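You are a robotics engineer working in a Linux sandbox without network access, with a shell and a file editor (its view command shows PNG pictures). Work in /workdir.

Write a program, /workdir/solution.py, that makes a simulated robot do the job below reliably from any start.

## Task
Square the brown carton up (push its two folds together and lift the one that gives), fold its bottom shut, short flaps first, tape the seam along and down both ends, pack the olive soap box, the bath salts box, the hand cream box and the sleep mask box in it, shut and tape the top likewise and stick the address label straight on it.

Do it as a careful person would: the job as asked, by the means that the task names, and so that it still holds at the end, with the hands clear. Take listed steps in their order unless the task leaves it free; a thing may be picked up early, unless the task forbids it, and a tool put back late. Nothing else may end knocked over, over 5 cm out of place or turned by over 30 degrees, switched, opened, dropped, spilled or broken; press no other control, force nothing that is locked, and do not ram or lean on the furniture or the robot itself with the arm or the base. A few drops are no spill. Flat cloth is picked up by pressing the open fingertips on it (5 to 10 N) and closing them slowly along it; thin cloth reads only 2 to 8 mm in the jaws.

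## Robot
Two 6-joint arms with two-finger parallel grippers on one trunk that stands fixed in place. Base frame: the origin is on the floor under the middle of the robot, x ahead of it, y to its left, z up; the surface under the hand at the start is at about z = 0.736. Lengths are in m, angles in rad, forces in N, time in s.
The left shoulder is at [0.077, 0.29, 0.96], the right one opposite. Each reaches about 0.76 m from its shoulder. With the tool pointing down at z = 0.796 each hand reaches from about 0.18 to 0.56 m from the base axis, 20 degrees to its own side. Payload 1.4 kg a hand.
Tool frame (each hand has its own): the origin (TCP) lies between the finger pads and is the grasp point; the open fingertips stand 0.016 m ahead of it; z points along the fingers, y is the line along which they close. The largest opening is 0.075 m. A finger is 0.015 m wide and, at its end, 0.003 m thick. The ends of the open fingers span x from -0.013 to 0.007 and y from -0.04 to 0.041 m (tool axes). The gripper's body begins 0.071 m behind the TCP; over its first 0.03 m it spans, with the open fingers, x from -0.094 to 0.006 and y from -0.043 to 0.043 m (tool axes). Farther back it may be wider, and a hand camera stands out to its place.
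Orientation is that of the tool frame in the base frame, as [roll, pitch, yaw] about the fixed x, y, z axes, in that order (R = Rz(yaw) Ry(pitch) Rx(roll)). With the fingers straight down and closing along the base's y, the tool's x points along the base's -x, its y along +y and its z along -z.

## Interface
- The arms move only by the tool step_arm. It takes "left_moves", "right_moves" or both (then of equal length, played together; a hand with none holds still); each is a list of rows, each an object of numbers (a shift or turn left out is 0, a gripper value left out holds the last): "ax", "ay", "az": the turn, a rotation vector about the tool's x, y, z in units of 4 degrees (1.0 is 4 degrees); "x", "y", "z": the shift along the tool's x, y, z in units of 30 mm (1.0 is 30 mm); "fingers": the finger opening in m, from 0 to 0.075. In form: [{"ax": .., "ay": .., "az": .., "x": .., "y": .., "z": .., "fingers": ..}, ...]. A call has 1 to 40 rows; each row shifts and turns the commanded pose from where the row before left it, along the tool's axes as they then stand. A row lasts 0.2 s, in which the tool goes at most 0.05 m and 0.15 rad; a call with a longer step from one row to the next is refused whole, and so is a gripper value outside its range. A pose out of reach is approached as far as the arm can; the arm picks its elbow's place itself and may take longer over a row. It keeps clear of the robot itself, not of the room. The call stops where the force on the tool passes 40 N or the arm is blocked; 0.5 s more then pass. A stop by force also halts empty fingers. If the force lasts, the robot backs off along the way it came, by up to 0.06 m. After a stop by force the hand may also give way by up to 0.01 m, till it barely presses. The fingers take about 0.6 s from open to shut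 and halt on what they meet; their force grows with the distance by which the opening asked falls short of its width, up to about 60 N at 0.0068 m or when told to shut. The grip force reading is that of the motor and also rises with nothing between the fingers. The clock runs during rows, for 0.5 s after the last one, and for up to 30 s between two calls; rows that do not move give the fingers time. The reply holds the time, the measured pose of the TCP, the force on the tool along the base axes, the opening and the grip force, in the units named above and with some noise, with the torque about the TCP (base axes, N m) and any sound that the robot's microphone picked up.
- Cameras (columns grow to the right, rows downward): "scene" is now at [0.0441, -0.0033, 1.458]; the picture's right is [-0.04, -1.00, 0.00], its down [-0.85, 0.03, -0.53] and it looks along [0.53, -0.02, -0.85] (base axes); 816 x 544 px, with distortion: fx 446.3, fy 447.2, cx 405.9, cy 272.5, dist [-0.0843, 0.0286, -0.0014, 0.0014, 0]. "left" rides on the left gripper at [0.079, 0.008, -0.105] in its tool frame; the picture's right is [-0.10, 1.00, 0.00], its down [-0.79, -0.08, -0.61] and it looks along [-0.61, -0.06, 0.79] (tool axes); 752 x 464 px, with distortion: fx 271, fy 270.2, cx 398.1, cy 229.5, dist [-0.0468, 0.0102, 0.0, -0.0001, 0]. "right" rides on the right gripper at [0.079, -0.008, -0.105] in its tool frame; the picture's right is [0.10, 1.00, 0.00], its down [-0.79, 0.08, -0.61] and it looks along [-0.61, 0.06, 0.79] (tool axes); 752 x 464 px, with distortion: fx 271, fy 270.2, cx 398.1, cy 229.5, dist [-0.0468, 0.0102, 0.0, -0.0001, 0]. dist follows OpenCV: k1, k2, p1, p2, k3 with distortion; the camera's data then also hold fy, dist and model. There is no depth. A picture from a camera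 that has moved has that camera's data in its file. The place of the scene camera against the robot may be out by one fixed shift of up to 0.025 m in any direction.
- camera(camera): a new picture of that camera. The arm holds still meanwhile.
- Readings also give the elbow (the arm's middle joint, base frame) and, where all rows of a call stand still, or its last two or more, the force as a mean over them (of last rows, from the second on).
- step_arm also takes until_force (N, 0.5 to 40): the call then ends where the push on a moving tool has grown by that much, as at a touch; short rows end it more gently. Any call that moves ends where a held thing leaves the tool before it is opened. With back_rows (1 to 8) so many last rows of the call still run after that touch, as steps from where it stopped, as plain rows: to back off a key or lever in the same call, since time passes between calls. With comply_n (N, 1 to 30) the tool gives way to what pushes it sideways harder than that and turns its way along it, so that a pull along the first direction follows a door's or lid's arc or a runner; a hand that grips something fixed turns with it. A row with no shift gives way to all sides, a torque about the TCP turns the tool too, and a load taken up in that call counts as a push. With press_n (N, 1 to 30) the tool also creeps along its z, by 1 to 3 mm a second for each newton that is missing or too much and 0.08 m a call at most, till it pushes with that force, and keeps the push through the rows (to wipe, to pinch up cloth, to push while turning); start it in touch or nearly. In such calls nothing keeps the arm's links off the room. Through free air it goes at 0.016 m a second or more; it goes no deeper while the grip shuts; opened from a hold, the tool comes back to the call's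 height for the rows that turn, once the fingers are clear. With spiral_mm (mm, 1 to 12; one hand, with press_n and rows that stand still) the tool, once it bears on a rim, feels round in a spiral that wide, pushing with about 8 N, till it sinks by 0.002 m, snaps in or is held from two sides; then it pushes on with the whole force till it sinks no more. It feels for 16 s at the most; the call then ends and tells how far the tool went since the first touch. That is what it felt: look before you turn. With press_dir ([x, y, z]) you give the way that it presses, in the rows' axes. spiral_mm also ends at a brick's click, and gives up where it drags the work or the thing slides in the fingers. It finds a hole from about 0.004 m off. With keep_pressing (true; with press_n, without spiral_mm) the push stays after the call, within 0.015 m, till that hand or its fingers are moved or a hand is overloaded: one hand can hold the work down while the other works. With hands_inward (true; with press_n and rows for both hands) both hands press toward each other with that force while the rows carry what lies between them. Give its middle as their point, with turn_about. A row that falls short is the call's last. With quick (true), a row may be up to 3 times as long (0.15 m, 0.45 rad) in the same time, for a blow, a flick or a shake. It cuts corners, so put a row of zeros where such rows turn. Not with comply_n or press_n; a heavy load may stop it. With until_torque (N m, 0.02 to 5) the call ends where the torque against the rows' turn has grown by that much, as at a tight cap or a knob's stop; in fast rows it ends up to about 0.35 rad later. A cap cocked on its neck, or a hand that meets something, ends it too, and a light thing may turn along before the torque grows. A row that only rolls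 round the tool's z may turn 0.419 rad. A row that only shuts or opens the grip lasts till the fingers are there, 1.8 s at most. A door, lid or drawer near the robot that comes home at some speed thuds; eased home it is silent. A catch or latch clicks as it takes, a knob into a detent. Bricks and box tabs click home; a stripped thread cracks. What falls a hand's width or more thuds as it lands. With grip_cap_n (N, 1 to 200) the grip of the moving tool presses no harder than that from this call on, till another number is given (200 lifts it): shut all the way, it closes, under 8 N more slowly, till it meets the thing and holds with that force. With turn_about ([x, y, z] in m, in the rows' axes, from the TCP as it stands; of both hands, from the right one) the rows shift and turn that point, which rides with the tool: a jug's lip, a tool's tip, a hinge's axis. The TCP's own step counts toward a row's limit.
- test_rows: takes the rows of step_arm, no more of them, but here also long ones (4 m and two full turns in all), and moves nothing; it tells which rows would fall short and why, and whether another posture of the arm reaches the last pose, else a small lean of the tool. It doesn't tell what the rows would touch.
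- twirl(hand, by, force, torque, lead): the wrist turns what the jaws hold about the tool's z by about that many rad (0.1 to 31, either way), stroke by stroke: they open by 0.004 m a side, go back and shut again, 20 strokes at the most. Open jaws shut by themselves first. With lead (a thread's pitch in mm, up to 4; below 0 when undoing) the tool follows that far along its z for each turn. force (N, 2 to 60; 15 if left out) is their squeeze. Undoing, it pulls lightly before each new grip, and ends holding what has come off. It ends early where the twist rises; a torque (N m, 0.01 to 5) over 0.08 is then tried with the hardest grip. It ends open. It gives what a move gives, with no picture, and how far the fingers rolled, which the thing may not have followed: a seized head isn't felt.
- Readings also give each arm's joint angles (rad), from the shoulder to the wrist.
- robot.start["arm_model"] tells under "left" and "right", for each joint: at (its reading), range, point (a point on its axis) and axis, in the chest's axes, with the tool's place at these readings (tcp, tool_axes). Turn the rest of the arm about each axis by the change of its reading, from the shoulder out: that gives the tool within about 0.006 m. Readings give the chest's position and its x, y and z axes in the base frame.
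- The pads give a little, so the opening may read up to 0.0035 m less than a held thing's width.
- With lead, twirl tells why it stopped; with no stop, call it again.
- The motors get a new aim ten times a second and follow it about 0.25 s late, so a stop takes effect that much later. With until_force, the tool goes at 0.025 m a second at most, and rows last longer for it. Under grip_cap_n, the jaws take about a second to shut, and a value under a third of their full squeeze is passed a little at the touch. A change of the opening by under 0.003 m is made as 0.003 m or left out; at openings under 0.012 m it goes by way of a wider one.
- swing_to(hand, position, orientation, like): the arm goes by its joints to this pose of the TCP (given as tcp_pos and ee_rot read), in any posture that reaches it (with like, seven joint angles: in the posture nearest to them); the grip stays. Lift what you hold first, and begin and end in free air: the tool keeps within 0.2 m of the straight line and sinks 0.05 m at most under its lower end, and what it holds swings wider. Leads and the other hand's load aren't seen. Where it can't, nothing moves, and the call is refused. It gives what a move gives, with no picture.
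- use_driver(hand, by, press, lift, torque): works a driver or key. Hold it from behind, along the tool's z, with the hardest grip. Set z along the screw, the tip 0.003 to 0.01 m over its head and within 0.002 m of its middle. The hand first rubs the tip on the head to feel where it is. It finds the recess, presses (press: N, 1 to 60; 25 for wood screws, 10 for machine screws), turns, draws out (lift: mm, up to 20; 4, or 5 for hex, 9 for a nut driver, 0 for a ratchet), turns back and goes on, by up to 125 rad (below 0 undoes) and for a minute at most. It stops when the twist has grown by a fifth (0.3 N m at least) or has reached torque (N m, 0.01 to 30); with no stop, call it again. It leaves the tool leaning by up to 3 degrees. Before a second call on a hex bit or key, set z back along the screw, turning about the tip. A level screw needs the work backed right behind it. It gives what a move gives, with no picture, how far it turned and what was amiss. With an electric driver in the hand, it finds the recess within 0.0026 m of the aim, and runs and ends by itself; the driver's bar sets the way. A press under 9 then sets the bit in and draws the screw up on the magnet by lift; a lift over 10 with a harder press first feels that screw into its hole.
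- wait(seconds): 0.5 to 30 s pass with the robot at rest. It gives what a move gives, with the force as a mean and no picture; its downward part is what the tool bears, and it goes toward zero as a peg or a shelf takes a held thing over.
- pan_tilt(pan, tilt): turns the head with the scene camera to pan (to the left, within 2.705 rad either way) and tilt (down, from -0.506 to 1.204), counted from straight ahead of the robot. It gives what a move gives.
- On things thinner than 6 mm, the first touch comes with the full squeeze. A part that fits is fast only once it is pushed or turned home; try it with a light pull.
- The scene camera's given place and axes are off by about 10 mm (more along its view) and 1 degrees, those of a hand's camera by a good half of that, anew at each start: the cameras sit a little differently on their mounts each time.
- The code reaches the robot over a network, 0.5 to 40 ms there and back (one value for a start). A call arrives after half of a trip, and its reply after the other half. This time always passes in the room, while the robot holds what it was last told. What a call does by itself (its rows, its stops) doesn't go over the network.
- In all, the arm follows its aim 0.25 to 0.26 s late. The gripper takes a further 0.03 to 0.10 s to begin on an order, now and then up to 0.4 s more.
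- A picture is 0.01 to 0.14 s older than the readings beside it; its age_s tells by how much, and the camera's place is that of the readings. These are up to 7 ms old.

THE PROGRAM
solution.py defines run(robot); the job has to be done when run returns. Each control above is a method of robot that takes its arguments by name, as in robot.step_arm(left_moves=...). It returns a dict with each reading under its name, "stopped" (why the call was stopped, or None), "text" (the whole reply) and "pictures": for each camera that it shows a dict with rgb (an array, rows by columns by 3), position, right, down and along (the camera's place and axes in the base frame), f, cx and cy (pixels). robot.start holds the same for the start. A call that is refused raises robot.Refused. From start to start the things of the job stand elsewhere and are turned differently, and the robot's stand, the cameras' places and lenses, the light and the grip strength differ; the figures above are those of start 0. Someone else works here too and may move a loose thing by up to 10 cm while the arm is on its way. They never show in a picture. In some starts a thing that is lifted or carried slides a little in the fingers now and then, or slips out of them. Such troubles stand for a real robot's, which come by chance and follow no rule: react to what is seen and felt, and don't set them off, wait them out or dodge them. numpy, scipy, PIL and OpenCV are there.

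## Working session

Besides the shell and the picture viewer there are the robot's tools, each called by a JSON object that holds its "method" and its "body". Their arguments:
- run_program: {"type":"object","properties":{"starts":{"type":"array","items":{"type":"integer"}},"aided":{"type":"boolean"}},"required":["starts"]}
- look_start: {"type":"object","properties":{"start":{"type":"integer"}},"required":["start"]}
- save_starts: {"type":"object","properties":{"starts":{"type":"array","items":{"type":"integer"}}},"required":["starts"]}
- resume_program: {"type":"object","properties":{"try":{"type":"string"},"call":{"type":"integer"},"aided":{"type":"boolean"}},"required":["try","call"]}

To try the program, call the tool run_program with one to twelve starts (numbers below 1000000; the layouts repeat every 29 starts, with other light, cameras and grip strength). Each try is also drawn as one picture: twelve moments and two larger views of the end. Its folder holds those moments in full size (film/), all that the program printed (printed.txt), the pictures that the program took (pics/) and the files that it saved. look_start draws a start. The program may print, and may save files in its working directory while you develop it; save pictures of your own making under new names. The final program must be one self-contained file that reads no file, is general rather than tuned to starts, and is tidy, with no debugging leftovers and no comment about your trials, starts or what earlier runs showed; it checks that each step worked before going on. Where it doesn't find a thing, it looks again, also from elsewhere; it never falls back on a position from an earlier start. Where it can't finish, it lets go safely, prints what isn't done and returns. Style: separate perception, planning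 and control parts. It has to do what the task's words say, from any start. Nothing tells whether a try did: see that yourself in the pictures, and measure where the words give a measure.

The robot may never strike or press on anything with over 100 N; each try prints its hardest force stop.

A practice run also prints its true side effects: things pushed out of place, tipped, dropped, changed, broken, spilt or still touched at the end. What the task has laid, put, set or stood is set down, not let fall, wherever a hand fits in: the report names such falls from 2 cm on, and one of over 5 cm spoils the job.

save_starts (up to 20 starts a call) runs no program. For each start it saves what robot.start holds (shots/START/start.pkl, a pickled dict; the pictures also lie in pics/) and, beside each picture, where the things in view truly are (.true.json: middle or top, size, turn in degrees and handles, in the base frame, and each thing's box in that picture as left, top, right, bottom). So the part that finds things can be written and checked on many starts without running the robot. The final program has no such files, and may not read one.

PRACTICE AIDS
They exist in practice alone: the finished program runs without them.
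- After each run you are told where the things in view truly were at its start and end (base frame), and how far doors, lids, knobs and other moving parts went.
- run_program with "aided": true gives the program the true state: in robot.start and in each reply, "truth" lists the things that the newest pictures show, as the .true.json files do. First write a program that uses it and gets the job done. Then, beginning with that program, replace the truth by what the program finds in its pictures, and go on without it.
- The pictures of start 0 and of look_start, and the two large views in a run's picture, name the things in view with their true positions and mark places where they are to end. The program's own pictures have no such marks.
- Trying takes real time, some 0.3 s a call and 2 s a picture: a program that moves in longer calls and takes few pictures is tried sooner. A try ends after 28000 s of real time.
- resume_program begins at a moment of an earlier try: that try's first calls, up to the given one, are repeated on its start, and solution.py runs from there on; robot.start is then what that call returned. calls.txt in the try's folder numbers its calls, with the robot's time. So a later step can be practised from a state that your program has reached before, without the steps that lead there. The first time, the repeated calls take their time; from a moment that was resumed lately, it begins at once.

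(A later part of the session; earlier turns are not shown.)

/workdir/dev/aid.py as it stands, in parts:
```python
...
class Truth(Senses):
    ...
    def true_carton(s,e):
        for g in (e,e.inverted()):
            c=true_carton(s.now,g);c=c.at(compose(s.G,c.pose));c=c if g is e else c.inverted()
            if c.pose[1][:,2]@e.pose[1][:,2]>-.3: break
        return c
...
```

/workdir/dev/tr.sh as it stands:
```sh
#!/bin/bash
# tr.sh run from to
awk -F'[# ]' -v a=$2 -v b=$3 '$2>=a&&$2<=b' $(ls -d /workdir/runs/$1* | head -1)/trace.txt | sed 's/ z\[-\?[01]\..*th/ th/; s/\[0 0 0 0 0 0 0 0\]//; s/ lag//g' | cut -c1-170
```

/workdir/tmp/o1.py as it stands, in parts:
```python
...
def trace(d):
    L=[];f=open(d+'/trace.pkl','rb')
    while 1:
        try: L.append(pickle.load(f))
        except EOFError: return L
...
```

```bash
cd /workdir && cat src/10_control.py
```

```text
# ======================================================================================
# Control: moving the arms and taking pictures
# ======================================================================================

class View:
    """A picture with its camera."""

    def __init__(self, name, picture, q, give, widths):
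        self.name, self.q, self.give, self.widths, self.rgb = name, q, give, widths, picture["rgb"]
        self.told = (np.array(picture["position"], float),
                     Rotation.from_matrix(np.column_stack([picture[k] for k in ("right", "down", "along")])).as_matrix())
        self.pose, self.hands, self.balls = self.told, {}, {}
        self.focal = vec(picture["f"], picture.get("fy", picture["f"]))
        self.centre = vec(picture["cx"], picture["cy"])
        self.dist = np.array(picture.get("dist", np.zeros(5)), float)

    def _distortion(self, x, y):
        k1, k2, p1, p2, k3 = self.dist
        r = np.minimum(x * x + y * y, 4.0)
        return 1 + r * (k1 + r * (k2 + r * k3)), 2 * p1 * x * y + p2 * (r + 2 * x * x), p1 * (r + 2 * y * y) + 2 * p2 * x * y

    def project(self, points, pose=None):
        P = local(pose or self.pose, points)
        depth = np.maximum(P[..., 2], 1e-3)
        x, y = P[..., 0] / depth, P[..., 1] / depth
        gain, dx, dy = self._distortion(x, y)
        return np.stack([x * gain + dx, y * gain + dy], -1) * self.focal + self.centre

    def rays(self, pixels):
        xd, yd = np.moveaxis((np.asarray(pixels, float) - self.centre) / self.focal, -1, 0)
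        x, y = xd, yd
        for _ in range(10):
            gain, dx, dy = self._distortion(x, y)
            x, y = (xd - dx) / gain, (yd - dy) / gain
        return np.stack([x, y, np.ones_like(x)], -1) @ self.pose[1].T

    def at_height(self, pixels, z):
        rays = self.rays(pixels)
        return self.pose[0] + rays * (z - self.pose[0][2]) / rays[..., 2:]


class Rig:
    """The robot, moved in true poses: makes up for the readings' errors, friction, loads and pushes."""

    ROW_SHIFT, ROW_TURN = 0.044, 0.135

    def __init__(self, robot):
        self.robot, self.reading = robot, robot.start
        self.arm = {hand: TrueArm(hand) for hand in HANDS}
        self.mount = {name: np.zeros(6) for name in HANDS + ("scene",)}
        self.home = {hand: self.read_joints(hand) for hand in HANDS}
        self.sent = {hand: self.read_pose(hand) for hand in HANDS}
        self.aim = {hand: self.pose(hand) for hand in HANDS}
        self.lead = {hand: np.zeros(6) for hand in HANDS}
        self.trim = {hand: np.zeros(6) for hand in HANDS}
        self.load = {hand: Load() for hand in HANDS}

    def call(self, name, **arguments):
        try:
            reply = getattr(self.robot, name)(**arguments)
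        except self.robot.Refused as refusal:
            raise Unfinished("the robot refused: %s" % refusal) from None
        if "left_tcp_pos" in reply:
            self.reading = reply
        return reply

    def read_pose(self, hand):
        return (np.array(self.reading[hand + "_tcp_pos"]),
                Rotation.from_euler("xyz", self.reading[hand + "_ee_rot"]).as_matrix())

    def read_joints(self, hand):
        coarse = np.array(self.reading[hand + "_joint angles"])[[0, 1, 3, 4, 5, 6]]
        fine = NOMINAL[hand].joints(self.read_pose(hand))
        return fine if np.abs(fine - coarse).max() < 0.02 else coarse

    def torques(self, hand):
        """What loads the motors, from how far they are off their commands."""
        return STIFFNESS * np.clip(self.read_joints(hand) - NOMINAL[hand].joints(self.sent[hand]), -0.4, 0.4)

    def joints(self, hand):
        return self.arm[hand].from_reading(self.read_joints(hand)) + GIVE * self.torques(hand)

    def pose(self, hand):
        return self.arm[hand].forward(self.joints(hand))

    def width(self, hand):
        return self.reading[hand + "_grip_width"]

    def where(self, hand):
        """The place of the hand's working point."""
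        return place(self.pose(hand), self.load[hand].point)

    def lag(self, hand):
        """Where the working point is, less where it was aimed."""
        return self.where(hand) - place(self.aim[hand], self.load[hand].point)

    def push(self, hand):
        """The force that the working point exerts, from the motors' loads."""
        arm, q, load = self.arm[hand], self.joints(hand), self.load[hand]
        torques = -self.torques(hand) - STIFFNESS * self.lead[hand] - load.weight * arm.jacobian(q, load.centre)[2]
        trust = 1 / vec(0.4, 0.6, 0.5, 0.07, 0.07, 0.07)
        return np.linalg.lstsq(arm.jacobian(q, load.point).T * trust[:, None], torques * trust, rcond=None)[0]

    def look(self, name="scene"):
        picture = self.call("camera", camera=name)["pictures"][name]
        view = View(name, picture, {hand: self.read_joints(hand) for hand in HANDS},
                    {hand: GIVE * self.torques(hand) for hand in HANDS}, {hand: self.width(hand) for hand in HANDS})
        self.correct(view)
        return view

    def correct(self, view, hands=HANDS):
        """Give a view the true poses of its camera and of the hands."""
        for hand in hands:
            q = self.arm[hand].from_reading(view.q[hand]) + view.give[hand]
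            view.hands[hand] = self.arm[hand].forward(q)
            if hands is HANDS:
                view.balls[hand] = self.arm[hand].balls(q, view.widths[hand])
        mount = self.mount[view.name]
        view.pose = compose(view.told, (mount[:3], turn(mount[3:])))
        if view.name != "scene":
            view.pose = compose(view.hands[view.name], compose(invert(NOMINAL[view.name].forward(view.q[view.name])), view.pose))

    def turn_head(self, pan, tilt):
        self.call("pan_tilt", pan=float(pan), tilt=float(tilt))

    def wait(self, seconds):
        self.call("wait", seconds=float(seconds))

    def _commands(self, hand, poses):
        """What to command for these true poses, with the lead that overcomes each joint's friction."""
        arm = self.arm[hand]
        before, lead, commands, leads = arm.joints(self.aim[hand]), self.lead[hand], [], []
        for pose in poses:
            q = arm.joints(pose)
            friction = vec(0.005, 0.006, 0.009, 0.009, 0.007, 0.006)
            friction[1] += 0.0011 * abs(arm.gravity_torques(q)[1])
            lead = np.clip(lead + 3.0 * (q - before), -friction, friction)
            wanted = arm.to_reading(q) + lead + self.trim[hand] + arm.strain(q, self.load[hand], push_of(pose))
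            wanted[2] = max(wanted[2], 0.3)
            commands.append(NOMINAL[hand].forward(np.clip(wanted, JOINT_MIN + 0.003, JOINT_MAX - 0.003)))
            leads.append(lead)
            before = q
        return commands, leads

    def anchor(self, hand):
        """Make the robot's commanded pose known again, where the hand now is."""
        self.aim[hand], self.lead[hand], self.trim[hand] = self.pose(hand), np.zeros(6), np.zeros(6)
        command = self._commands(hand, [self.aim[hand]])[0][0]
        try:
            self.call("swing_to", hand=hand, position=command[0].tolist(), like=self.reading[hand + "_joint angles"],
                      orientation=Rotation.from_matrix(command[1]).as_euler("xyz").tolist())
            self.sent[hand] = command
        except Unfinished:
            self.sent[hand] = self.read_pose(hand)

    def relax(self):
        """Stop pushing on anything, and forget the loads that are gone."""
        for hand in HANDS:
            self.aim[hand], self.trim[hand] = self.pose(hand), np.zeros(6)
        self.move(hold=10, **self.aim)
        self.load = {hand: load if self.width(hand) > 0.0002 else Load() for hand, load in self.load.items()}

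    def follow(self, paths, fingers=None, hold=0, **options):
        """Play a pose per row for each hand named."""
        count = max(len(path) for path in paths.values()) + hold
        paths = {hand: list(path) + [path[-1]] * (count - len(path)) for hand, path in paths.items()}
        plans = {hand: self._commands(hand, path) for hand, path in paths.items()}
        steps = []
        for i in range(count):
            ends = {hand: (plan[0][i - 1] if i else self.sent[hand], plan[0][i]) for hand, plan in plans.items()}
            parts = int(max(np.max(np.divide(apart(*pair), (0.049, 0.147))) for pair in ends.values())) + 1
            steps += [(i, {hand: blend(*pair, (k + 1) / parts) for hand, pair in ends.items()}) for k in range(parts)]
        for first in range(0, len(steps), 40):
            moves = {hand + "_moves": [] for hand in paths}
            for i, step in steps[first:first + 40]:
                for hand, command in step.items():
                    shift, R = compose(invert(self.sent[hand]), command)
                    row = dict(zip(("x", "y", "z", "ax", "ay", "az"), np.r_[shift / 0.03, deg(turn_of(R)) / 4].tolist()))
                    if fingers and hand in fingers:
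                        row["fingers"] = float(np.clip(fingers[hand], 0.0, OPEN))
                    moves[hand + "_moves"].append(row)
                    self.sent[hand], self.aim[hand], self.lead[hand] = command, paths[hand][i], plans[hand][1][i]
            reply = self.call("step_arm", **moves, **options)
            if reply["stopped"] or "out of reach" in reply["text"]:
                for hand in paths:
                    self.sent[hand] = self.read_pose(hand)
                    self.anchor(hand)
                if "left the tool" in reply["text"] and not any(self.load[hand].source for hand in paths):    # it had only grazed both fingers
                    reached = np.argmin(np.sum([[apart(pose, self.aim[hand])[0] for pose in path] for hand, path in paths.items()], 0))
                    return self.follow({hand: path[reached:] for hand, path in paths.items()}, fingers, **options)
                raise Unfinished("an arm was stopped: %s" % (reply["stopped"] or "out of reach"))

    def move(self, step=0.03, fingers=None, hold=0, **ways):
        """Move each hand named in straight lines through its poses, the hands in step with each other."""
        ways = {hand: way if isinstance(way, list) else [way] for hand, way in ways.items()}
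        legs = max(len(way) for way in ways.values())
        ways = {hand: [self.aim[hand]] + way + [way[-1]] * (legs - len(way)) for hand, way in ways.items()}
        limit = (min(step, self.ROW_SHIFT), min(5 * step, self.ROW_TURN))
        paths = {hand: [] for hand in ways}
        for i in range(legs):
            rows = 1 + int(max(max(*np.divide(apart(way[i], way[i + 1]), limit), norm(push_of(way[i]) - push_of(way[i + 1])) / 3)
                               for way in ways.values()))
            for hand, way in ways.items():
                paths[hand] += [blend(way[i], way[i + 1], (k + 1) / rows) for k in range(rows)]
        self.follow(paths, fingers, hold)

    def sweep(self, step=0.04, fingers=None, **ways):
        """Move each hand named evenly in its joints through these joint angles: for long ways through free air."""
        limit = (min(step, self.ROW_SHIFT), min(5 * step, self.ROW_TURN))
        paths = {}
        for hand, way in ways.items():
            arm, path = self.arm[hand], [self.aim[hand]]
            for a, b in zip([arm.joints(self.aim[hand])] + way, way):
                dense = [arm.forward(a + (b - a) * t) for t in np.linspace(0, 1, 2 + int(np.abs(b - a).max() / 0.015))]
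                for pose, following in zip(dense[1:], dense[2:]):
                    if np.max(np.divide(apart(path[-1], following), limit)) > 1:
                        path.append(pose)
                path += [dense[-1]] * 2
            paths[hand] = path[1:-1]
        self.follow(paths, fingers)

    def grip(self, most=200, **openings):
        """Set the fingers' openings; they squeeze with no more than `most` N."""
        self.follow({hand: [self.aim[hand]] * (4 if most > 60 else 7) for hand in openings}, openings, grip_cap_n=most)

    def steer(self, hand):
        """In touch: trim the commands toward the aim, across the way that the hand pushes."""
        aim, push = self.aim[hand], push_of(self.aim[hand])
        wanted = shifted(aim, push * (self.lag(hand) @ push) / max(push @ push, 1e-9))
        self.trim[hand] = np.clip(self.trim[hand] + 0.7 * (self.arm[hand].joints(wanted) - self.joints(hand)), -0.25, 0.25)

    def settle(self, *hands, rounds=2, within=0.0015):
        """In free air: trim the commands until the hands are where they are aimed."""
        for _ in range(rounds):
            off = [hand for hand in hands if norm(self.lag(hand)) > within or apart(self.pose(hand), self.aim[hand])[1] > 0.012]
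            if not off:
                return
            for hand in off:
                if norm(self.lag(hand)) > 0.006 and self.push(hand) @ unit(self.lag(hand)) < -11:
                    raise Unfinished("the %s hand has met something" % hand)
                error = self.arm[hand].joints(self.aim[hand]) - self.joints(hand)
                self.trim[hand], self.lead[hand] = np.clip(self.trim[hand] + error, -0.25, 0.25), self.lead[hand] + 3 * error
            self.follow({hand: [self.aim[hand]] for hand in off})
```

```bash
cd /workdir && cat tmp/o1.py; cat dev/aid.py; python3 tmp/o1.py 083 2>&1 | tail -40
```

```text
import sys;sys.path.insert(0,'/workdir/dev')
from dry import *
import warnings;warnings.simplefilter('ignore')
def trace(d):
    L=[];f=open(d+'/trace.pkl','rb')
    while 1:
        try: L.append(pickle.load(f))
        except EOFError: return L
def gaugeof(d):
    import types;m=sys.modules.setdefault('aid',types.ModuleType('aid'))
    if not hasattr(m,'Truth'): m.Truth=type('Truth',(),{})
    return pickle.load(open(sorted(glob.glob(d+'/job_*.pkl'))[0],'rb'))[0].senses.G
if __name__=='__main__':
  for d in sorted(sum((glob.glob('/workdir/runs/%s*'%r) for r in sys.argv[1:]),[])):
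    if not os.path.exists(d+'/trace.pkl') or not glob.glob(d+'/job_*.pkl'): continue
    L=trace(d);G=None
    for i,t in enumerate(L):
        if t['where'].startswith('lift:') and not L[i-1]['where'].startswith('lift:'):
            G=G or gaugeof(d);o={h:[] for h in HANDS}
            for u in [L[i-3]]+L[i-1:i+3]:
                if not u['where'].startswith(('lift','open')): break
                c=true_carton(u['T']);c=c.at(compose(G,c.pose))
                for h in HANDS:
                    s=SIDE[h];P=u['pose'][h];tips=place(P,[(0,k*(u['w'][h]/2+.003),.016) for k in(-1,1)]+[(0,k*(u['w'][h]/2),.016) for k in(-1,1)])
                    W_=c.wall(NEAR if h=='left' else FAR);seam=place(W_,(-LONG/2,BOARD/2,0))
                    z=np.sort(tips[:,2])-seam[2]
                    o[h].append(z[1] if h=='right' else z[-1])
            R=L[i-1]['pose']['right'][1];th=max(deg(true_carton(u['T']).angle) for u in L[i:i+5])
            print(d.split('/')[-1],t['n'],'R',np.round(np.array(o['right'])*1000,1),'L',np.round(np.array(o['left'])*1000,1),'lean %.0f acr %.0f'%(deg(np.arcsin(abs(R[2,1]))),deg(np.arcsin(R[2,0]))),'Lacr %.0f'%deg(np.arcsin(L[i-1]['pose']['left'][1][2,0])),'OK' if th>8 else '--')
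"runs Job steps with logging; truth senses where asked"
from feas import *
class Truth(Senses):
    "logs the senses against the truth; saves the pictures for offline work"
    USE=set();G=None
    def true_carton(s,e):
        for g in (e,e.inverted()):
            c=true_carton(s.now,g);c=c.at(compose(s.G,c.pose));c=c if g is e else c.inverted()
            if c.pose[1][:,2]@e.pose[1][:,2]>-.3: break
        return c
    def true(s,n,e,*a):
        if n in('carton','hanging'): return s.true_carton(e)
        if n=='gun': p=compose(s.G,tpose(s.now['red tape gun']));return vec(*p[0][:2],e[0][2]),p[1]
        if n=='label': p=compose(s.G,tpose(s.now['address label']));y0=heading(e[1][:,0]);return p[0],rot_z(y0+wrap(heading(p[1][:,1])-y0,np.pi))
        if n=='box':
            t=s.now[a[0]];p=compose(s.G,tpose(t));y=heading(p[1][:,int(t['size'][1]>t['size'][0])]);y0=heading(e[1][:,0]);return p[0],rot_z(y0+wrap(y-y0,np.pi))
        if n=='gun_grip':
            g=s.now['red tape gun'];P=compose(s.rig.pose('right'),invert(e));c=local(P,place(s.G,g['centre']));d=c-local(P,place(s.G,g['handles'][0]))
            return compose(invert((c,rot_y(-np.arctan2(d[2],d[0])))),e)
def diff(a,e):
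    if isinstance(a,Carton): return '%s th%.0f up%s lo%s'%(diff(a.pose,e.pose),deg(a.angle),*np.round(deg(a.flaps)).astype(int))
    return 'd%s r%s'%(np.round(local(e,a[0])*1000).astype(int),np.round(deg(turn_of(e[1].T@a[1]))).astype(int))
def sq(t): return ' '.join(t.split()).replace('[ ','[')
def logged(s,n,e,a,real,tag=''):
    r=s.rig.robot;n0=r.n;s.now={};got=full=None;look=Rig.look;AG.clear()
    def lk(rig,name='scene'): v=look(rig,name);s.now.update(v.truth);return v
    Rig.look=lk
    try: full=real();got=full[0] if tag and n=='box' else full
    except Unfinished as x:
        if n not in s.USE or tag: raise
        print('   sense',n,'failed:',x)
    finally:
        Rig.look=look
        try: t=s.true(n,got or e,*a) if s.now and s.G else None
        except (KeyError,AttributeError) as x: t=None
        pickle.dump(dict(sense=n,find=bool(tag),expected=e,details=a,true=t,got=got,views=(n0+1,r.n),usual=s.usual),open('sense_%04d.pkl'%r.n,'wb'))
        big=got is None or (t is not None and worst_err(got,t)>.008)
        line=sq('#%d %s%s %s'%(r.n,tag,n,diff(got or t or e,e))+(' FAILED' if got is None else ' ERR '+err(got,t) if t is not None else '')+(' ag%.2f'%AG[-1] if AG else ''))
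        with open('trace.txt','a') as f: print(line,file=f)
        if big or LOUD: print(line)
    return t if n in s.USE and t is not None and not tag else full
LOUD=[];AG=[]
_ag=sol.agreement
def ag(*a): AG.append(_ag(*a));return AG[-1]
sol.agreement=ag
_ts=sol.tape_shares
def ts(*a): r=_ts(*a);print('tape shares',[None if x is None else round(float(x),2) for x in r]);return r
sol.tape_shares=ts
def worst_err(g,t): return .6*norm(rim_points(stacked(g.panels()))-rim_points(stacked(t.panels())),axis=1)[:160].max() if isinstance(g,Carton) else np.dot(apart(g,t),(1,.05))
def wrapsense(n): setattr(Truth,n,lambda s,e,*a:logged(s,n,e,a,lambda:getattr(Senses,n)(s,e,*a)))
def err(g,t): return diff(Carton(g.pose,g.angle-t.angle,g.flaps-t.flaps),t) if isinstance(g,Carton) else diff(g,t)
for n in('carton','hanging','gun','gun_grip','box','label'): wrapsense(n)
_find=Bench.find
def find(J,name,finder,*places):
    J.rest();n,e={'carton':('carton',J.carton),'tape gun':('gun',J.gun),'label':('label',J.label)}.get(name) or (('box',J.goods[name][0]) if name in GOODS else ('label',finder.keywords['guess']))
    return logged(J.senses,n,e,(name,),lambda:_find(J,name,finder,*places),'find ')
Bench.find=find
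_perf=Job.perform
def perform(s,p):
    if not s.rig.load['left'].source or 1: save(s,'c%d'%s.rig.robot.n,True)
    print('> #%d'%s.rig.robot.n,p.manoeuvre.func.__name__,brief(result(p)),worst(p) if p.ease()<.001 else '');return _perf(s,p)
Job.perform=perform
_call=Rig.call
def call(s,name,**kw):
    "trace of each move to trace.txt"
    r=_call(s,name,**kw)
    if name=='step_arm':
        import traceback
        w=next(('%s:%d'%(fr.name,fr.lineno) for fr in traceback.extract_stack()[::-1] if ('60_moves' in fr.filename or '80_job' in fr.filename) and fr.name!='roll'),'')
        T=s.robot.now;t=''
        try: c=true_carton(T);t='C%s y%.0f z%s th%.0f %s'%(np.round(c.pose[0]*1000).astype(int),deg(heading(c.pose[1][:,0])),np.round(c.pose[1][:,2],2),deg(c.angle),np.round(deg(c.flaps)).astype(int).ravel())
        except Exception: c=None
        with open('trace.txt','a') as f: print(sq('#%d %s %s %s'%(s.robot.n,w,' '.join('%s lag%s P%s w%.1f'%(h[0],np.round(s.lag(h)*1000).astype(int),np.round(s.push(h)).astype(int),s.width(h)*1000) for h in HANDS if h+'_moves' in kw),t)),file=f)
        with open('trace.pkl','ab') as f: pickle.dump(dict(n=s.robot.n,where=w,T=T,aim=dict(s.aim),pose={h:s.pose(h) for h in HANDS},w={h:s.width(h) for h in HANDS},load=dict(s.load),text=r['text'],t=r.get('t')),f)
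    return r
Rig.call=call
def save(J,i,quiet=False):
    r=J.rig.robot;J.rig.robot=None;J.rig.reading={k:v for k,v in J.rig.reading.items() if k!='pictures'}
    pickle.dump((J,r.n,r.T),open('job_%s.pkl'%i,'wb'));J.rig.robot=r
    if not quiet: print('== step',i,'at call',r.n,'t %.0f cpu %.0f'%(J.rig.reading['t'],time.process_time()))
def load(robot,run,i):
    J,robot.n,T=pickle.load(open(rundir(run)+'/job_%s.pkl'%i,'rb'));J.rig.robot=robot;robot.T={**T,**robot.T};return J
def quiet():
    "everything goes to log.txt; only troubles are printed"
    import builtins;P=builtins.print
    def pr(*a,**k):
        if 'file' in k: return P(*a,**k)
        t=' '.join(map(str,a))
        with open('log.txt','a') as f: P(t,file=f)
        if t.startswith(('Trouble','UNFIN','The label')): P(t[:130])
    builtins.print=pr
def steps(J,first=0,last=99,attempts=2):
    sol.ATTEMPTS=attempts
    for i,(n,f) in list(enumerate(J.steps()))[first:last+1]:
        if not J.carry_out(n,f):
            for c in CAMERAS: J.rig.look(c)
            save(J,'end');break
        if i==0 and J.rig.robot.T:
            from data import gauge
            J.senses.G=gauge(flat_of(J.carton),J.rig.robot.T)
        save(J,i+1)
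    return J
def fresh(robot): rig=Rig(robot);return Job(rig,Truth(rig))
def quick(robot):
    "a Job as after the survey, from the stored world of this start (0..28)"
    from data import gauge,raw
    s=int(os.getcwd().split('start')[-1]);r0,f,B,g,l,tb,bases=world(s);rig=Rig(robot);rig.arm,rig.mount=r0.arm,r0.mount
    for h in HANDS: rig.anchor(h)
    rig.turn_head(-0.2,1.0)
    J=Job(rig,Truth(rig));J.table,J.carton,J.goods,J.gun,J.gun_home,J.label=tb,lying(f,rad(2)),B,g,g,l;J.senses.table=tb;J.senses.G=gauge(f,raw(s)[3]);J.senses.usual=bases if isinstance(bases,dict) else {}
    J.rest();return J
083_start29 67 R [-1.9 -1.4 -1.2 -1.4 -0.7] L [-4.6 -3.7 -3.5 -3.  -3.5] lean 19 acr -13 Lacr -21 OK
083_start30 121 R [-2.5 -2.7 -2.3 -1.4 -2.8] L [-3.3 -2.4 -2.  -2.7 -2. ] lean 19 acr -15 Lacr -28 OK
083_start31 70 R [-0.6 -1.2 -0.4 -0.7 -0.3] L [-6.4 -4.  -4.3 -4.4 -3.5] lean 19 acr -8 Lacr -13 OK
083_start32 69 R [-1.2 -1.1 -0.1 -1.1 -0.6] L [-3.6 -1.5 -1.6 -0.9 -0.2] lean 18 acr -15 Lacr -1 OK
083_start33 90 R [-3.1 -2.1 -1.8 -1.9 -1.3] L [-5.1 -3.2 -3.2 -3.8 -3.8] lean 18 acr -17 Lacr -28 OK
083_start34 67 R [-3.8 -4.7 -4.1 -4.2 -3.5] L [-5.9 -3.6 -3.7  1.8  7.8] lean 19 acr -12 Lacr -26 --
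083_start34 129 R [-3.7 -3.5 -3.2 -2.7 -2.8] L [-5.1 -4.6 -4.6 -4.5 -2.7] lean 19 acr -13 Lacr -4 OK
083_start35 95 R [-3.3 -3.6 -4.2 -3.9 -4. ] L [-1.   7.8  8.1  7.4  7.7] lean 20 acr -1 Lacr -4 --
083_start35 142 R [-3.4 -3.1 -3.  -3.  -2.6] L [-1.5 -1.5 -2.2 -2.1 -0.7] lean 20 acr 0 Lacr -3 --
083_start35 200 R [-4.2 -4.  -4.1 -4.5 -4.2] L [-1.7 -1.1 -0.7 -0.8 -0.6] lean 19 acr 0 Lacr -4 --
083_start35 245 R [-3.7 -3.3 -3.3 -2.9 -2.9] L [-2.5 -1.9 -2.4 -2.6 -1. ] lean 19 acr 0 Lacr -4 --
083_start35 291 R [-3.4 -3.2 -2.6 -2.4 -2.4] L [-1.8 -1.8 -1.1 -1.1 -1. ] lean 19 acr 0 Lacr -6 OK
083_start36 95 R [-3.9 -3.2 -3.5 -3.2 -3.3] L [-2.6 -3.4 -1.1 -1.2 -0.5] lean 20 acr -0 Lacr -2 --
083_start36 151 R [-3.5 -3.4 -4.  -3.9 -3.5] L [-4.1 -1.  -0.8 -0.9  0.1] lean 21 acr 0 Lacr -2 --
083_start36 233 R [-5.4 -6.  -6.  -5.9 -5.1] L [-2.1  0.7  2.5  2.7  7.8] lean 20 acr -1 Lacr -2 --
083_start36 318 R [-3.7 -3.4 -3.8 -3.6 -3.9] L [-2.8 -2.1 -1.5 -1.6 -0.8] lean 19 acr -0 Lacr -7 --
083_start36 374 R [-3.3 -3.2 -3.1 -3.2 -3. ] L [-3.4 -1.  -1.  -0.8 -0.4] lean 20 acr 0 Lacr -5 --
083_start37 84 R [-4.3 -4.2 -3.  -3.4 -3.7] L [-3.1 -3.1 -1.4 -1.2 -2. ] lean 18 acr -12 Lacr 0 OK
083_start38 142 R [-2.  -1.2 -1.8 -1.7 -0.8] L [-3.5 -3.6 -1.4 -1.3 -2.4] lean 19 acr -15 Lacr 4 OK
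```

```bash
cd /workdir && cat src/45_senses.py src/40_carton.py
```

```text
# ======================================================================================
# Perception: looking at the work
# ======================================================================================

CAMERAS = ("scene",) + HANDS


def near(seen, expected, name):
    """A pose that was seen, unless the thing has been moved."""
    if np.max(np.divide(apart(found(seen, name), expected), (0.035, 0.3))) > 1:
        raise Unfinished("the %s is not where it was" % name)
    return seen


def doubts_at_rest(carton):
    rigid = carton.shut(LOWER) or carton.flaps[UPPER, LEFT] > 0.9
    return doubts(angle=1.2 if rigid else 6, flaps=8 if carton.stands() and not carton.shut(UPPER) else 2)


class Senses:
    """Takes pictures and finds in them how a thing differs from what is expected of it."""

    def __init__(self, rig):
        self.rig, self.table, self.usual = rig, None, {}

    def picture(self, view):
        return Picture(view, self.table.bare, self.usual.get(view.name))

    def pictures(self, *cameras):
        cameras = cameras or [camera for camera in CAMERAS if camera == "scene" or not len(self.rig.load[camera].balls)]
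        return [self.picture(self.rig.look(camera)) for camera in cameras]

    def sights(self, pictures):
        return [CartonSight(picture, self.table) for picture in pictures]

    def lags(self, expected):
        """Where the hands are, less where they were aimed."""
        return {hand: self.rig.lag(hand) for hand in expected}

    def carton(self, expected):
        """The carton on the table."""
        sights = self.sights(self.pictures())
        carton = fit_carton(sights, expected, doubts_at_rest(expected))
        near(carton.wall(NEAR) if agreement(sights, carton) > 0.45 else None, expected.wall(NEAR), "carton")
        return carton

    def hanging(self, expected):
        """The carton as it hangs by its left flap."""
        sights = self.sights(self.pictures())
        carton = fit_carton(sights, expected, doubts(0.006, 0.006, 6, 6, 10, (1, 1, 1, 6)), lambda carton: carton.flap(LEFT))
        return found(carton if agreement(sights, carton) > 0.5 else None, "carton in the hand")

    def gun(self, expected):
        return near(find_gun(self.pictures("scene", "right"), self.table), expected, "tape gun")

    def gun_grip(self, expected):
        return found(find_gun_grip(self.pictures(*CAMERAS), self.rig.pose("right"), expected), "tape gun in the hand")

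    def box(self, expected, name, half, hand):
        return near(found(find_goods(name, self.pictures("scene", hand), self.table, (expected, half)), name)[0], expected, name)

    def label(self, expected):
        return near(fit_label(self.pictures("scene", "left"), expected, (0.008, 0.008, 0.0005, 0.08)), expected, "label")

    def calibrate(self, views, flat):
        """Find the robot's errors from views of the flat carton, and give that's true pose."""
        own = [[view for view in views if view.name == hand] for hand in HANDS]
        tips = [(mine[0], pixels) for mine, pixels in zip(own, map(find_fingertips, own)) if pixels is not None]
        for reaches in ((50, 50, 35, 20, 10, 5, 3, 3), (10, 5, 3, 3)):
            sightings = [pair for pair in ((view, sight_flat_carton(view, flat, reaches)) for view in views) if pair[1]]
            if min(sum(view.name == hand for view, _ in sightings) for hand in HANDS) < 4:
                raise Unfinished("the hands' cameras do not see the flat carton")
            flat, misfit = calibrate(self.rig, flat, sightings, tips)
            for view in views:
                self.rig.correct(view)
        self.rig.aim = {hand: self.rig.pose(hand) for hand in HANDS}
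        if misfit > 6:
            raise Unfinished("the views of the flat carton do not agree")
        return flat


# ======================================================================================
# Perception: the carton, by its outline and its edges
# ======================================================================================

RIM = np.array([(x, 0.0, z) for z in (-1, 1) for x in np.linspace(-0.88, 0.88, 8)]
               + [(x, 0.0, z) for x in (-1, 1) for z in np.linspace(-0.75, 0.75, 4)])
RIM_STEP = np.where(np.abs(RIM[:, :1]) < 1, 0.25 * X, 0.5 * UP)
RIM_USED = ((RIM[:, 2] > -1) | (np.arange(12)[:, None] < 4)).ravel()       # a crease counts once


def rim_points(boxes, rim=RIM):
    middles, axes, halves = boxes
    return (middles[:, None] + (rim * halves[:, None]) @ axes.transpose(0, 2, 1)).reshape(-1, 3)[RIM_USED]


def depths(view, boxes, pixels):
    """The depth at which the rays through some pixels first meet one of the boxes; infinite if they miss."""
    middles, axes, halves = boxes
    eyes, slopes = (view.pose[0] - middles)[:, None] @ axes, 1 / (view.rays(pixels) @ axes + 1e-12)
    middle, half = -eyes * slopes, halves[:, None] * np.abs(slopes)
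    entry, leave = (middle - half).max(2), (middle + half).min(2)
    return np.where((entry < leave) & (leave > 0), entry, np.inf).min(0)


class CartonSight:
    """What one picture says about the carton: where board shows, and where edges do. Off the table, brown says little."""

    EDGE_WORTH = 3.0      # an edge counts as much as so many pixels of outline

    def __init__(self, picture, table):
        self.view, self.open = picture.view, picture.open
        self.board = (2 * picture.board() - 1) * (1 - picture.red()) * picture.open
        rays = coarse_rays(self.view)
        backed_by_table = table.inset(self.view.pose[0] + rays * (table.height - self.view.pose[0][2]) / np.minimum(rays[..., 2:], -1e-6)) > 0
        self.evidence = np.minimum(self.board, 0.15 + 0.85 * cv2.resize(np.float32(backed_by_table), self.open.shape[::-1]))
        self.slopes = np.dstack([cv2.Sobel(picture.light, -1, *order) * picture.open / 8 for order in ((1, 0), (0, 1))])

    def edges(self, boxes):
        """The rim points in sight: indices, pixels, steps along the edge, normals, and 1 or -1 by the side that is off the carton."""
        view, points = self.view, rim_points(boxes)
        pixels, depth = view.project(points), local(view.pose, points)[:, 2]
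        shown = np.flatnonzero((depth > 0.05) & (sample(self.open, pixels) > 0.5) & (depths(view, boxes, pixels) > depth - 0.008))
        pixels, scale = pixels[shown], view.focal[0] / depth[shown, None]
        steps, faces = (view.project(rim_points(boxes, RIM + by)[shown]) - pixels for by in (RIM_STEP, Y))
        normals = steps[:, ::-1] * (1, -1) / norm(steps, axis=1, keepdims=True)
        off = [np.all([np.isinf(depths(view, boxes, pixels + side * by * scale * normals)) for by in (0.004, 0.014)], 0) for side in (1, -1)]
        outward = off[0] * 1.0 - off[1]
        return shown, pixels + (outward * np.abs(np.sum(faces * normals, 1)))[:, None] * normals, steps, normals, outward

    def profiles(self, image, pixels, steps, normals, offsets):
        """Across each piece of edge: the values of an image, and the evidence of an edge."""
        spots = pixels[:, None, None] + offsets[:, None, None] * normals[:, None, None] + vec(-0.33, 0, 0.33)[:, None] * steps[:, None, None]
        slopes = sample(self.slopes, spots)
        across = np.sum(slopes * normals[:, None, None], -1) ** 2
        return sample(image, spots).mean(2), self.EDGE_WORTH * ((across / (np.sum(slopes ** 2, -1) + 0.025 ** 2)) ** 2).mean(2)

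    def support(self, carton):
        """How well the picture agrees with a carton. Edges that fall on each other count once."""
        _, pixels, steps, normals, _ = self.edges(stacked(carton.panels()))
        edge = self.profiles(self.evidence, pixels, steps, normals, np.arange(-2.0, 2.1))[1].max(1) - 0.3 * self.EDGE_WORTH
        lengths, offsets = norm(steps, axis=1), pixels - pixels[:, None]
        overlaps = np.clip((lengths + lengths[:, None]) / 2 - norm(offsets, axis=2), 0, np.minimum(lengths, lengths[:, None]))
        lengths *= lengths / np.sum(overlaps * (np.abs(np.sum(offsets * normals[:, None], 2)) < 4) * (normals @ normals.T) ** 4, 1)
        return (covered(self.view, self.evidence, list(map(corners, carton.panels()))) + 3 * edge @ lengths) * self.weight(carton)

    def weight(self, carton):
        return max(norm(self.view.pose[0] - carton.pose[0]), 0.15) / self.view.focal[0] / 0.025

    def linearised(self, carton, varied, reach):
        """How far each rim point in sight moves across its edge toward the varied cartons, and its scores up to `reach` either way."""
        shown, pixels, steps, normals, outward = self.edges(stacked(carton.panels()))
        places = np.array([self.view.project(rim_points(stacked(one.panels()))[shown]) for one in [carton] + varied])
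        board, edge = self.profiles(self.evidence, pixels, steps, normals, np.arange(-reach, reach + 1.0))
        scores = outward[:, None] * (np.cumsum(board, 1) - board / 2) + ndimage.gaussian_filter1d(edge, 0.7 + reach / 30, 1)
        return np.sum((places[1:] - places[0]) * normals, 2).T, scores * norm(steps, axis=1, keepdims=True) * self.weight(carton)


def doubts(across=0.015, height=0.001, tilt=0.7, yaw=5.0, angle=3.0, flaps=8.0):
    """How far a carton may be from what is expected of it; the angles are given in degrees."""
    return np.r_[across, across, height, rad([tilt, tilt, yaw, angle]), rad(flaps) * np.ones(4)]


def fit_carton(sights, expected, doubt, anchor=lambda carton: carton.wall(NEAR)):
    """The carton near an expected one that agrees best with the sights. The doubts about its pose are those of the frame anchor(carton)."""
    rng, z, (point, axes) = np.random.default_rng(0), np.zeros(len(doubt)), anchor(expected)

    def varied(z):
        x = z * doubt
        carton = Carton(expected.pose, expected.angle + x[6], expected.flaps + np.outer((1, 0), x[7:]))
        return carton.moved(anchor(carton), (point + x[:3], turn(x[3:6]) @ axes))

    for spread, reach in ((1.3, 45), (0.7, 25), (0.3, 12), (0.12, 6)):
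        carton, neighbours = varied(z), [varied(z + 0.01 * step) for step in np.eye(len(z))]
        motions, scores = map(np.vstack, zip(*(sight.linearised(carton, neighbours, reach) for sight in sights)))
        middle, covariance, rows = z, spread ** 2 * np.eye(len(z)), np.arange(len(scores)) * (2 * reach + 1)
        for _ in range(14):
            brood = rng.multivariate_normal(middle, covariance, 240)
            part, whole = np.modf(np.clip(100 * (brood - z) @ motions.T + reach, 0, 2 * reach - 0.01) + rows)
            totals = np.sum(scores.take(whole.astype(int)) * (1 - part) + scores.take(whole.astype(int) + 1) * part, 1)
            steps = brood[np.argsort(2 * np.sum(brood ** 2, 1) - totals)[:30]] - middle
            middle, covariance = middle + steps.mean(0), 0.3 * covariance + 0.7 * steps.T @ steps / len(steps)
        z = middle
    return varied(z)


def support(sights, carton):
    return sum(sight.support(carton) for sight in sights)


def agreement(sights, carton):
    """The share of a carton's outline that has board inside it, and an edge or something else outside."""
    sums = np.zeros(2)
    for sight in sights:
        _, pixels, steps, normals, outward = sight.edges(stacked(carton.panels()))
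        board, edge = sight.profiles(sight.board, pixels, steps, normals * outward[:, None], np.linspace(-0.26, 0.26, 7) / sight.weight(carton))
        ends = np.maximum(1 - board[:, -1], 2 * edge[:, 2:-2].max(1) / sight.EDGE_WORTH) * np.maximum(board[:, 0], 0) / 2
        weights = np.abs(outward) * norm(steps, axis=1) * sight.weight(carton)
        sums += weights @ ends, weights.sum()
    return sums[0] / (sums[1] + 1)


def scan_flaps(sights, carton):
    """The carton with each upper flap at the angle, of all at which it can rest, that the sights support best."""
    for wall in SIDES + ENDS:
        now = deg(carton.flaps[UPPER, wall])
        if wall in SIDES or carton.flaps[UPPER, list(SIDES)].max() < 1:
            angles = [now] + [angle for angle in (*range(-21, 60 if wall in SIDES else 85, 7), 90) if abs(angle - now) > 14]
            carton = carton.folded([wall], max(angles, key=lambda angle: support(sights, carton.folded([wall], angle)) + 15 * (angle == now)))
    return carton


def place_carton(sights, carton, spread):
    """The carton shifted and turned on the table to where its rough outline covers the most board."""
    points = local(carton.pose, np.vstack([corners(panel) for panel in carton.panels()]))
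    points, weights = points[ConvexHull(points).vertices], [sight.weight(carton) ** 2 for sight in sights]

    def pose(x):
        return carton.pose[0] + (x[0], x[1], 0.0), rot_z(x[2]) @ carton.pose[1]

    def cover(x):
        return 0.003 * sum(weight * covered(sight.view, sight.evidence, [place(pose(x), points)]) for sight, weight in zip(sights, weights))

    return carton.at(pose(search(cover, np.zeros(3), (spread, spread, 6 * spread), np.inf, 20, 1)[0]))


def find_carton(sights, guesses, doubt):
    """The carton at rest: as the first guess has it if that agrees with the sights, else as the best of them has it; or None."""
    def fitted(carton):
        for _ in range(2):
            carton = fit_carton(sights, carton, doubt(carton))
            scanned = scan_flaps(sights, carton) if carton.stands() else carton
            if np.abs(scanned.flaps - carton.flaps).max() < 0.01:
                return carton
            carton = scanned
        return fit_carton(sights, carton, doubt(carton))

    carton = fitted(guesses[0])
    if agreement(sights, carton) < 0.75:
        carton = max([carton] + [fitted(place_carton(sights, guess, 0.06)) for guess in guesses], key=partial(support, sights))
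    return carton if agreement(sights, carton) > 0.5 else None


def tape_shares(pictures, carton):
    """How much of the right end's strip, of the seam and of the left end's strip is taped; None for what is not in sight."""
    down, along = np.linspace(0.04, 0.015, 6), np.linspace(-0.1, 0.1, 21)
    shares = []
    for normal, line in ((X, [(END, 0.0, z) for z in down]), (UP, [(x, 0.0, TOP) for x in along]), (-X, [(-END, 0.0, z) for z in down])):
        points = place(carton.pose, np.array(line)[:, None] + np.outer((-0.008, 0.008, -0.055, 0.055), Y))
        worths = [unit(local(carton.pose, picture.view.pose[0]) - line[0]) @ normal * sample(picture.open, picture.view.project(points)).min()
                  for picture in pictures]
        best = pictures[np.argmax(worths)]
        colours = sample(np.dstack([best.light / 0.075, best.warm / 0.12, best.green / 0.035]), best.view.project(points))
        unlike = norm(colours[:, :2] - colours[:, 2:].mean(1, keepdims=True), axis=2)
        shares.append(np.mean(unlike > 1) if max(worths) > 0.2 else None)
    return shares
```

```bash
cd /workdir && python3 tmp/o1.py 082 2>&1 | tail -20; dev/tr.sh 083_start36 90 101; dev/tr.sh 083_start36 316 323;  dev/tr.sh 083_start35 289 296; dev/tr.sh 083_start37 82 89
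```

```text
082_start14 71 R [-5.1 -4.9 -3.8 -4.3 47.6] L [ 1.  12.1 15.4 16.1 63.9] lean 20 acr 0 Lacr -35 --
082_start14 96 R [-3.9 -4.1 -2.7 -3.1 -3.7] L [-2.7 -2.4 -3.1 -2.8 -2.3] lean 20 acr 0 Lacr -13 OK
082_start14 122 R [-4.9 -4.6 -3.8 -3.7 -4.3] L [ 1.2 -1.3 -1.1 -1.7 -0.9] lean 19 acr 0 Lacr 3 OK
082_start14 148 R [-5.5 -5.1 -3.2 -2.  47.1] L [-1.9  8.2 15.8 16.5 46. ] lean 19 acr -0 Lacr -16 --
082_start18 89 R [-1.1 -1.6  2.4 12.8] L [-1.4 -0.2 -0.1 17.5] lean 16 acr -34 Lacr -35 --
082_start18 131 R [-1.3 -1.7 -0.5 -0.7 -1.5] L [ 0.8  2.8 12.7 12.9 13.3] lean 16 acr -34 Lacr -34 OK
082_start18 156 R [-0.4 -1.1  1.7 12.1] L [-2.1 -1.  -0.2 20.6] lean 17 acr -33 Lacr -35 --
082_start18 181 R [-1.2 -1.6 -0.2  0.2 -0.5] L [ 2.2  3.5 13.7 14.1 14.6] lean 16 acr -34 Lacr -35 OK
082_start18 205 R [-1.3 -1.5  1.9 12.3] L [ 0.3  1.5  1.8 20.5] lean 16 acr -33 Lacr -35 --
082_start26 20 R [-4.3 -4.1 -3.9 -3.7 -4.2] L [ 0.4  2.  11.4 11.  12.5] lean 20 acr 0 Lacr -29 --
082_start26 43 R [-4.2 -4.1 -3.3 -3.4 -3.5] L [-1.1  0.5  2.   8.4 12. ] lean 19 acr 0 Lacr -29 --
082_start26 68 R [-4.2 -3.7 -2.9 -3.1 -2. ] L [ 1.4  3.5  8.6 12.6 13.7] lean 18 acr 0 Lacr -29 --
082_start26 92 R [-3.4 -3.  -2.1 -2.4 -2.1] L [-1.8  0.6  1.7 10.  11.4] lean 19 acr 0 Lacr -29 OK
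082_start26 136 R [-5.1 -5.  -4.2 -4.1 -4.3] L [ 1.9  2.6 11.5 11.5 12.7] lean 19 acr 0 Lacr -29 --
082_start3 20 R [-1.7 -1.5 -1.4 -1.4 -1.3] L [-4.6 -3.4 -4.1 -3.9 -2.8] lean 19 acr -17 Lacr 0 OK
082_start3 45 R [-2.3 -1.7 -1.8 -2.1 -1.5] L [-4.8 -4.8 -2.7 -2.8 -3.2] lean 18 acr -19 Lacr -0 OK
082_start3 72 R [-2.1 -1.4 -2.2 -1.6 -1.6] L [-4.3 -3.4 -3.3 -3.3 -2.6] lean 18 acr -19 Lacr -0 OK
082_start3 97 R [-1.6 -0.8 -1.6 -1.  -0.4] L [-6.9 -6.3 -5.5 -5.5 -4.4] lean 18 acr -19 Lacr -0 OK
082_start3 123 R [-4.5 -3.7 -4.  -3.7 -4. ] L [-2.5 -2.9 -2.3 -2.  -2. ] lean 20 acr -4 Lacr -0 OK
082_start3 150 R [-4.8 -4.5 -4.3 -4.5 -4.6] L [-5.5 -3.8 -3.1 -3.2 -2.7] lean 19 acr -1 Lacr -4 OK
#90 open_up:106 l[1 2 -3] P[0 1 1] w12.9 C[399 -258 749] y-105 th2 
#91 open_up:107 l[-1 5 -2] P[0 0 -2] w12.9 r[-1 -1 -2] P[0 0 -2] w35.0 C[399 -258 749] y-105 th2 
#92 open_up:108 r[-2 -1 -4] P[0 0 -2] w22.7 C[399 -259 750] y-105 th2 
#93 open_up:112 l[0 0 1] P[0 0 -2] w12.9 r[1 -3 0] P[1 2 -3] w23.1 C[401 -251 750] y-105 th2 
#94 open_up:113 l[-2 -4 0] P[-2 -8 -2] w12.6 r[1 6 1] P[2 9 -4] w23.4 C[403 -244 750] y-106 th2 
#95 lift:94 l[-2 -3 1] P[-2 -8 -2] w12.3 r[0 7 -1] P[2 8 1] w23.4 C[402 -243 752] y-106 th2 
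#96 lift:94 l[-2 -3 1] P[-2 -8 -2] w12.3 r[0 6 -1] P[2 9 1] w23.4 C[402 -243 758] y-106 th2 
#97 lift:94 l[-1 -6 1] P[-6 -19 -2] w11.5 r[3 7 1] P[5 20 -1] w24.5 C[403 -243 761] y-106 th2 
#98 lift:94 l[-1 -6 1] P[-6 -19 -2] w11.2 r[3 4 0] P[5 20 -2] w24.5 C[403 -242 768] y-106 th2 
#99 lift:94 l[-1 -3 1] P[-3 -8 -1] w11.5 r[6 -7 -2] P[2 10 -2] w23.8 C[407 -241 784] y-104 th2 
#100 lift:94 l[-2 -3 2] P[-3 -8 -2] w12.3 r[-1 8 0] P[2 8 1] w23.4 C[401 -242 751] y-106 th2 
#101 open_up:121 l[-3 4 -3] P[1 0 1] w12.9 r[0 1 -1] P[0 0 0] w22.7 C[401 -243 749] y-106 th2 
#316 open_up:112 l[0 0 1] P[0 0 -2] w11.9 r[2 1 0] P[1 1 0] w22.7 C[392 -244 750] y-110 th2 
#317 open_up:113 l[-2 -4 1] P[-3 -8 -2] w11.5 r[3 5 1] P[3 8 -2] w23.4 C[392 -242 750] y-110 th2 
#318 lift:94 l[-3 -3 1] P[-3 -8 -1] w11.2 r[2 5 3] P[3 8 1] w23.4 C[389 -240 755] y-109 th2 
#319 lift:94 l[-3 -3 1] P[-3 -8 -1] w11.2 r[3 4 2] P[3 8 2] w23.4 C[389 -240 759] y-109 th2 
#320 lift:94 l[-3 -6 1] P[-8 -18 -2] w10.5 r[6 5 4] P[7 19 -1] w24.5 C[390 -240 763] y-108 th2 
#321 lift:94 l[-3 -6 1] P[-7 -18 -2] w10.1 r[7 2 2] P[6 20 -2] w24.5 C[391 -240 770] y-108 th2 
#322 lift:94 l[-2 -3 0] P[-3 -8 -1] w10.9 r[6 -7 1] P[3 10 -2] w23.8 C[393 -238 786] y-108 th2 
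#323 lift:94 l[-2 -3 1] P[-3 -8 -2] w11.2 r[2 6 2] P[3 8 2] w23.4 C[389 -240 753] y-109 th2 
#289 open_up:112 l[0 1 0] P[0 -1 -4] w12.8 r[-2 1 0] P[0 2 -3] w21.1 C[417 -95 750] y-87 th2 
#290 open_up:113 l[-1 -2 0] P[0 -10 -3] w12.4 r[-3 3 0] P[0 9 -4] w21.4 C[417 -95 750] y-87 th2 
#291 lift:94 l[-1 -2 0] P[0 -10 -3] w12.2 r[-5 4 -3] P[0 9 1] w21.8 C[417 -94 751] y-87 th2 
#292 lift:94 l[-1 -2 0] P[0 -10 -3] w12.2 r[-4 3 -2] P[0 10 1] w21.8 C[417 -94 757] y-87 th2 
#293 lift:94 l[0 -3 0] P[1 -21 -3] w11.4 r[-3 4 0] P[-1 22 -1] w22.6 C[419 -94 761] y-87 th2 
#294 lift:94 l[0 -2 0] P[1 -21 -3] w11.2 r[-4 2 -4] P[-1 21 0] w22.8 C[418 -94 766] y-87 th2 
#295 lift:94 l[0 -2 0] P[0 -9 -2] w12.1 r[-3 1 -1] P[0 10 -2] w21.6 C[418 -87 784] y-87 th28 
#296 lift:94 l[1 -2 0] P[0 -3 -2] w12.2 r[-2 -4 -3] P[0 4 -1] w21.3 C[418 -80 797] y-87 th38 
#82 open_up:112 l[0 0 0] P[0 0 -3] w12.6 r[2 -4 1] P[-1 2 -2] w24.1 C[447 -273 748] y-73 th2 
#83 open_up:113 l[-2 -1 0] P[3 -9 -4] w12.3 r[2 -1 0] P[-3 10 -4] w24.6 C[447 -272 748] y-73 th2 
#84 lift:94 l[-3 -1 0] P[3 -9 -3] w12.1 r[0 -1 0] P[-3 10 1] w24.7 C[447 -271 750] y-74 th2 
#85 lift:94 l[-3 -1 0] P[3 -9 -3] w12.0 r[0 -2 0] P[-3 10 0] w24.7 C[446 -271 756] y-74 th2 
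#86 lift:94 l[-4 -1 -1] P[6 -20 -3] w11.3 r[-3 1 5] P[-5 21 -2] w25.6 C[444 -270 761] y-74 th12 
#87 lift:94 l[-4 -1 -1] P[6 -20 -3] w11.2 r[-6 1 7] P[-5 21 -4] w25.5 C[443 -269 770] y-75 th18 
#88 lift:94 l[-3 -1 0] P[3 -8 -3] w12.0 r[-6 -2 2] P[-2 10 -2] w24.7 C[442 -264 784] y-75 th29 
#89 lift:94 l[-2 -1 0] P[1 -3 -2] w12.2 r[-2 -7 -2] P[-1 5 0] w24.2 C[442 -257 795] y-74 th38 
```

```bash
cd /workdir && cat > tmp/o2.py <<'E'
import sys;sys.path.insert(0,'/workdir/tmp')
from o1 import *
import re
for d in sorted(sum((glob.glob('/workdir/runs/%s*'%r) for r in sys.argv[1:]),[])):
    if not os.path.exists(d+'/trace.pkl'): continue
    L=trace(d)
    for i,t in enumerate(L):
        if t['where'].startswith('lift:') and not L[i-1]['where'].startswith('lift:'):
            f=[[round(norm(eval(x))) for x in re.findall(r'ft_force: (\[.*?\])',u['text'])] for u in L[i+2:i+4]]
            print(d.split('/')[-1][9:],t['n'],np.round([deg(true_carton(u['T']).angle) for u in L[i-5:i+5]],1),f)
E
python3 tmp/o2.py 083
```

```text
29 67 [ 2.   2.   2.   2.   2.   2.   2.  11.4 16.5 29. ] [[21, 19], [20, 19]]
30 121 [ 2.   2.   2.   2.   2.   2.   2.  11.5 16.9 27.5] [[19, 20], [20, 20]]
31 70 [ 2.   2.   2.   2.   2.   2.   2.  11.8 17.8 29.6] [[19, 20], [21, 21]]
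32 69 [ 2.   2.   2.   2.   2.   2.   2.  11.3 17.3 28.1] [[18, 20], [20, 20]]
33 90 [ 2.   2.   2.   2.   2.   2.   2.  10.  16.2 28.7] [[19, 17], [20, 22]]
34 67 [2.  2.  2.  2.  2.  2.  2.  2.1 2.1 2.1] [[22, 20], [21, 21]]
34 129 [ 2.   2.   2.   2.   2.   2.   2.   9.8 16.4 27.9] [[19, 20], [19, 19]]
35 95 [2.  2.  2.  2.  2.  2.  2.  2.  2.  2.1] [[19, 21], [20, 20]]
35 142 [2. 2. 2. 2. 2. 2. 2. 2. 2. 2.] [[20, 21], [19, 21]]
35 200 [2. 2. 2. 2. 2. 2. 2. 2. 2. 2.] [[19, 19], [20, 20]]
35 245 [2. 2. 2. 2. 2. 2. 2. 2. 2. 2.] [[19, 21], [19, 21]]
35 291 [ 2.  2.  2.  2.  2.  2.  2.  2.  2. 28.] [[19, 21], [21, 21]]
36 95 [2. 2. 2. 2. 2. 2. 2. 2. 2. 2.] [[20, 20], [21, 21]]
36 151 [2. 2. 2. 2. 2. 2. 2. 2. 2. 2.] [[21, 20], [19, 20]]
36 233 [2. 2. 2. 2. 2. 2. 2. 2. 2. 2.] [[16, 18], [19, 20]]
36 318 [2. 2. 2. 2. 2. 2. 2. 2. 2. 2.] [[21, 19], [20, 21]]
36 374 [2. 2. 2. 2. 2. 2. 2. 2. 2. 2.] [[20, 20], [19, 20]]
37 84 [ 2.   2.   2.   2.   2.   2.   2.  11.7 18.2 28.9] [[18, 20], [18, 22]]
38 142 [ 2.   2.   2.   2.   2.   2.2  2.2 11.6 18.4 27.7] [[19, 22], [18, 18]]
```

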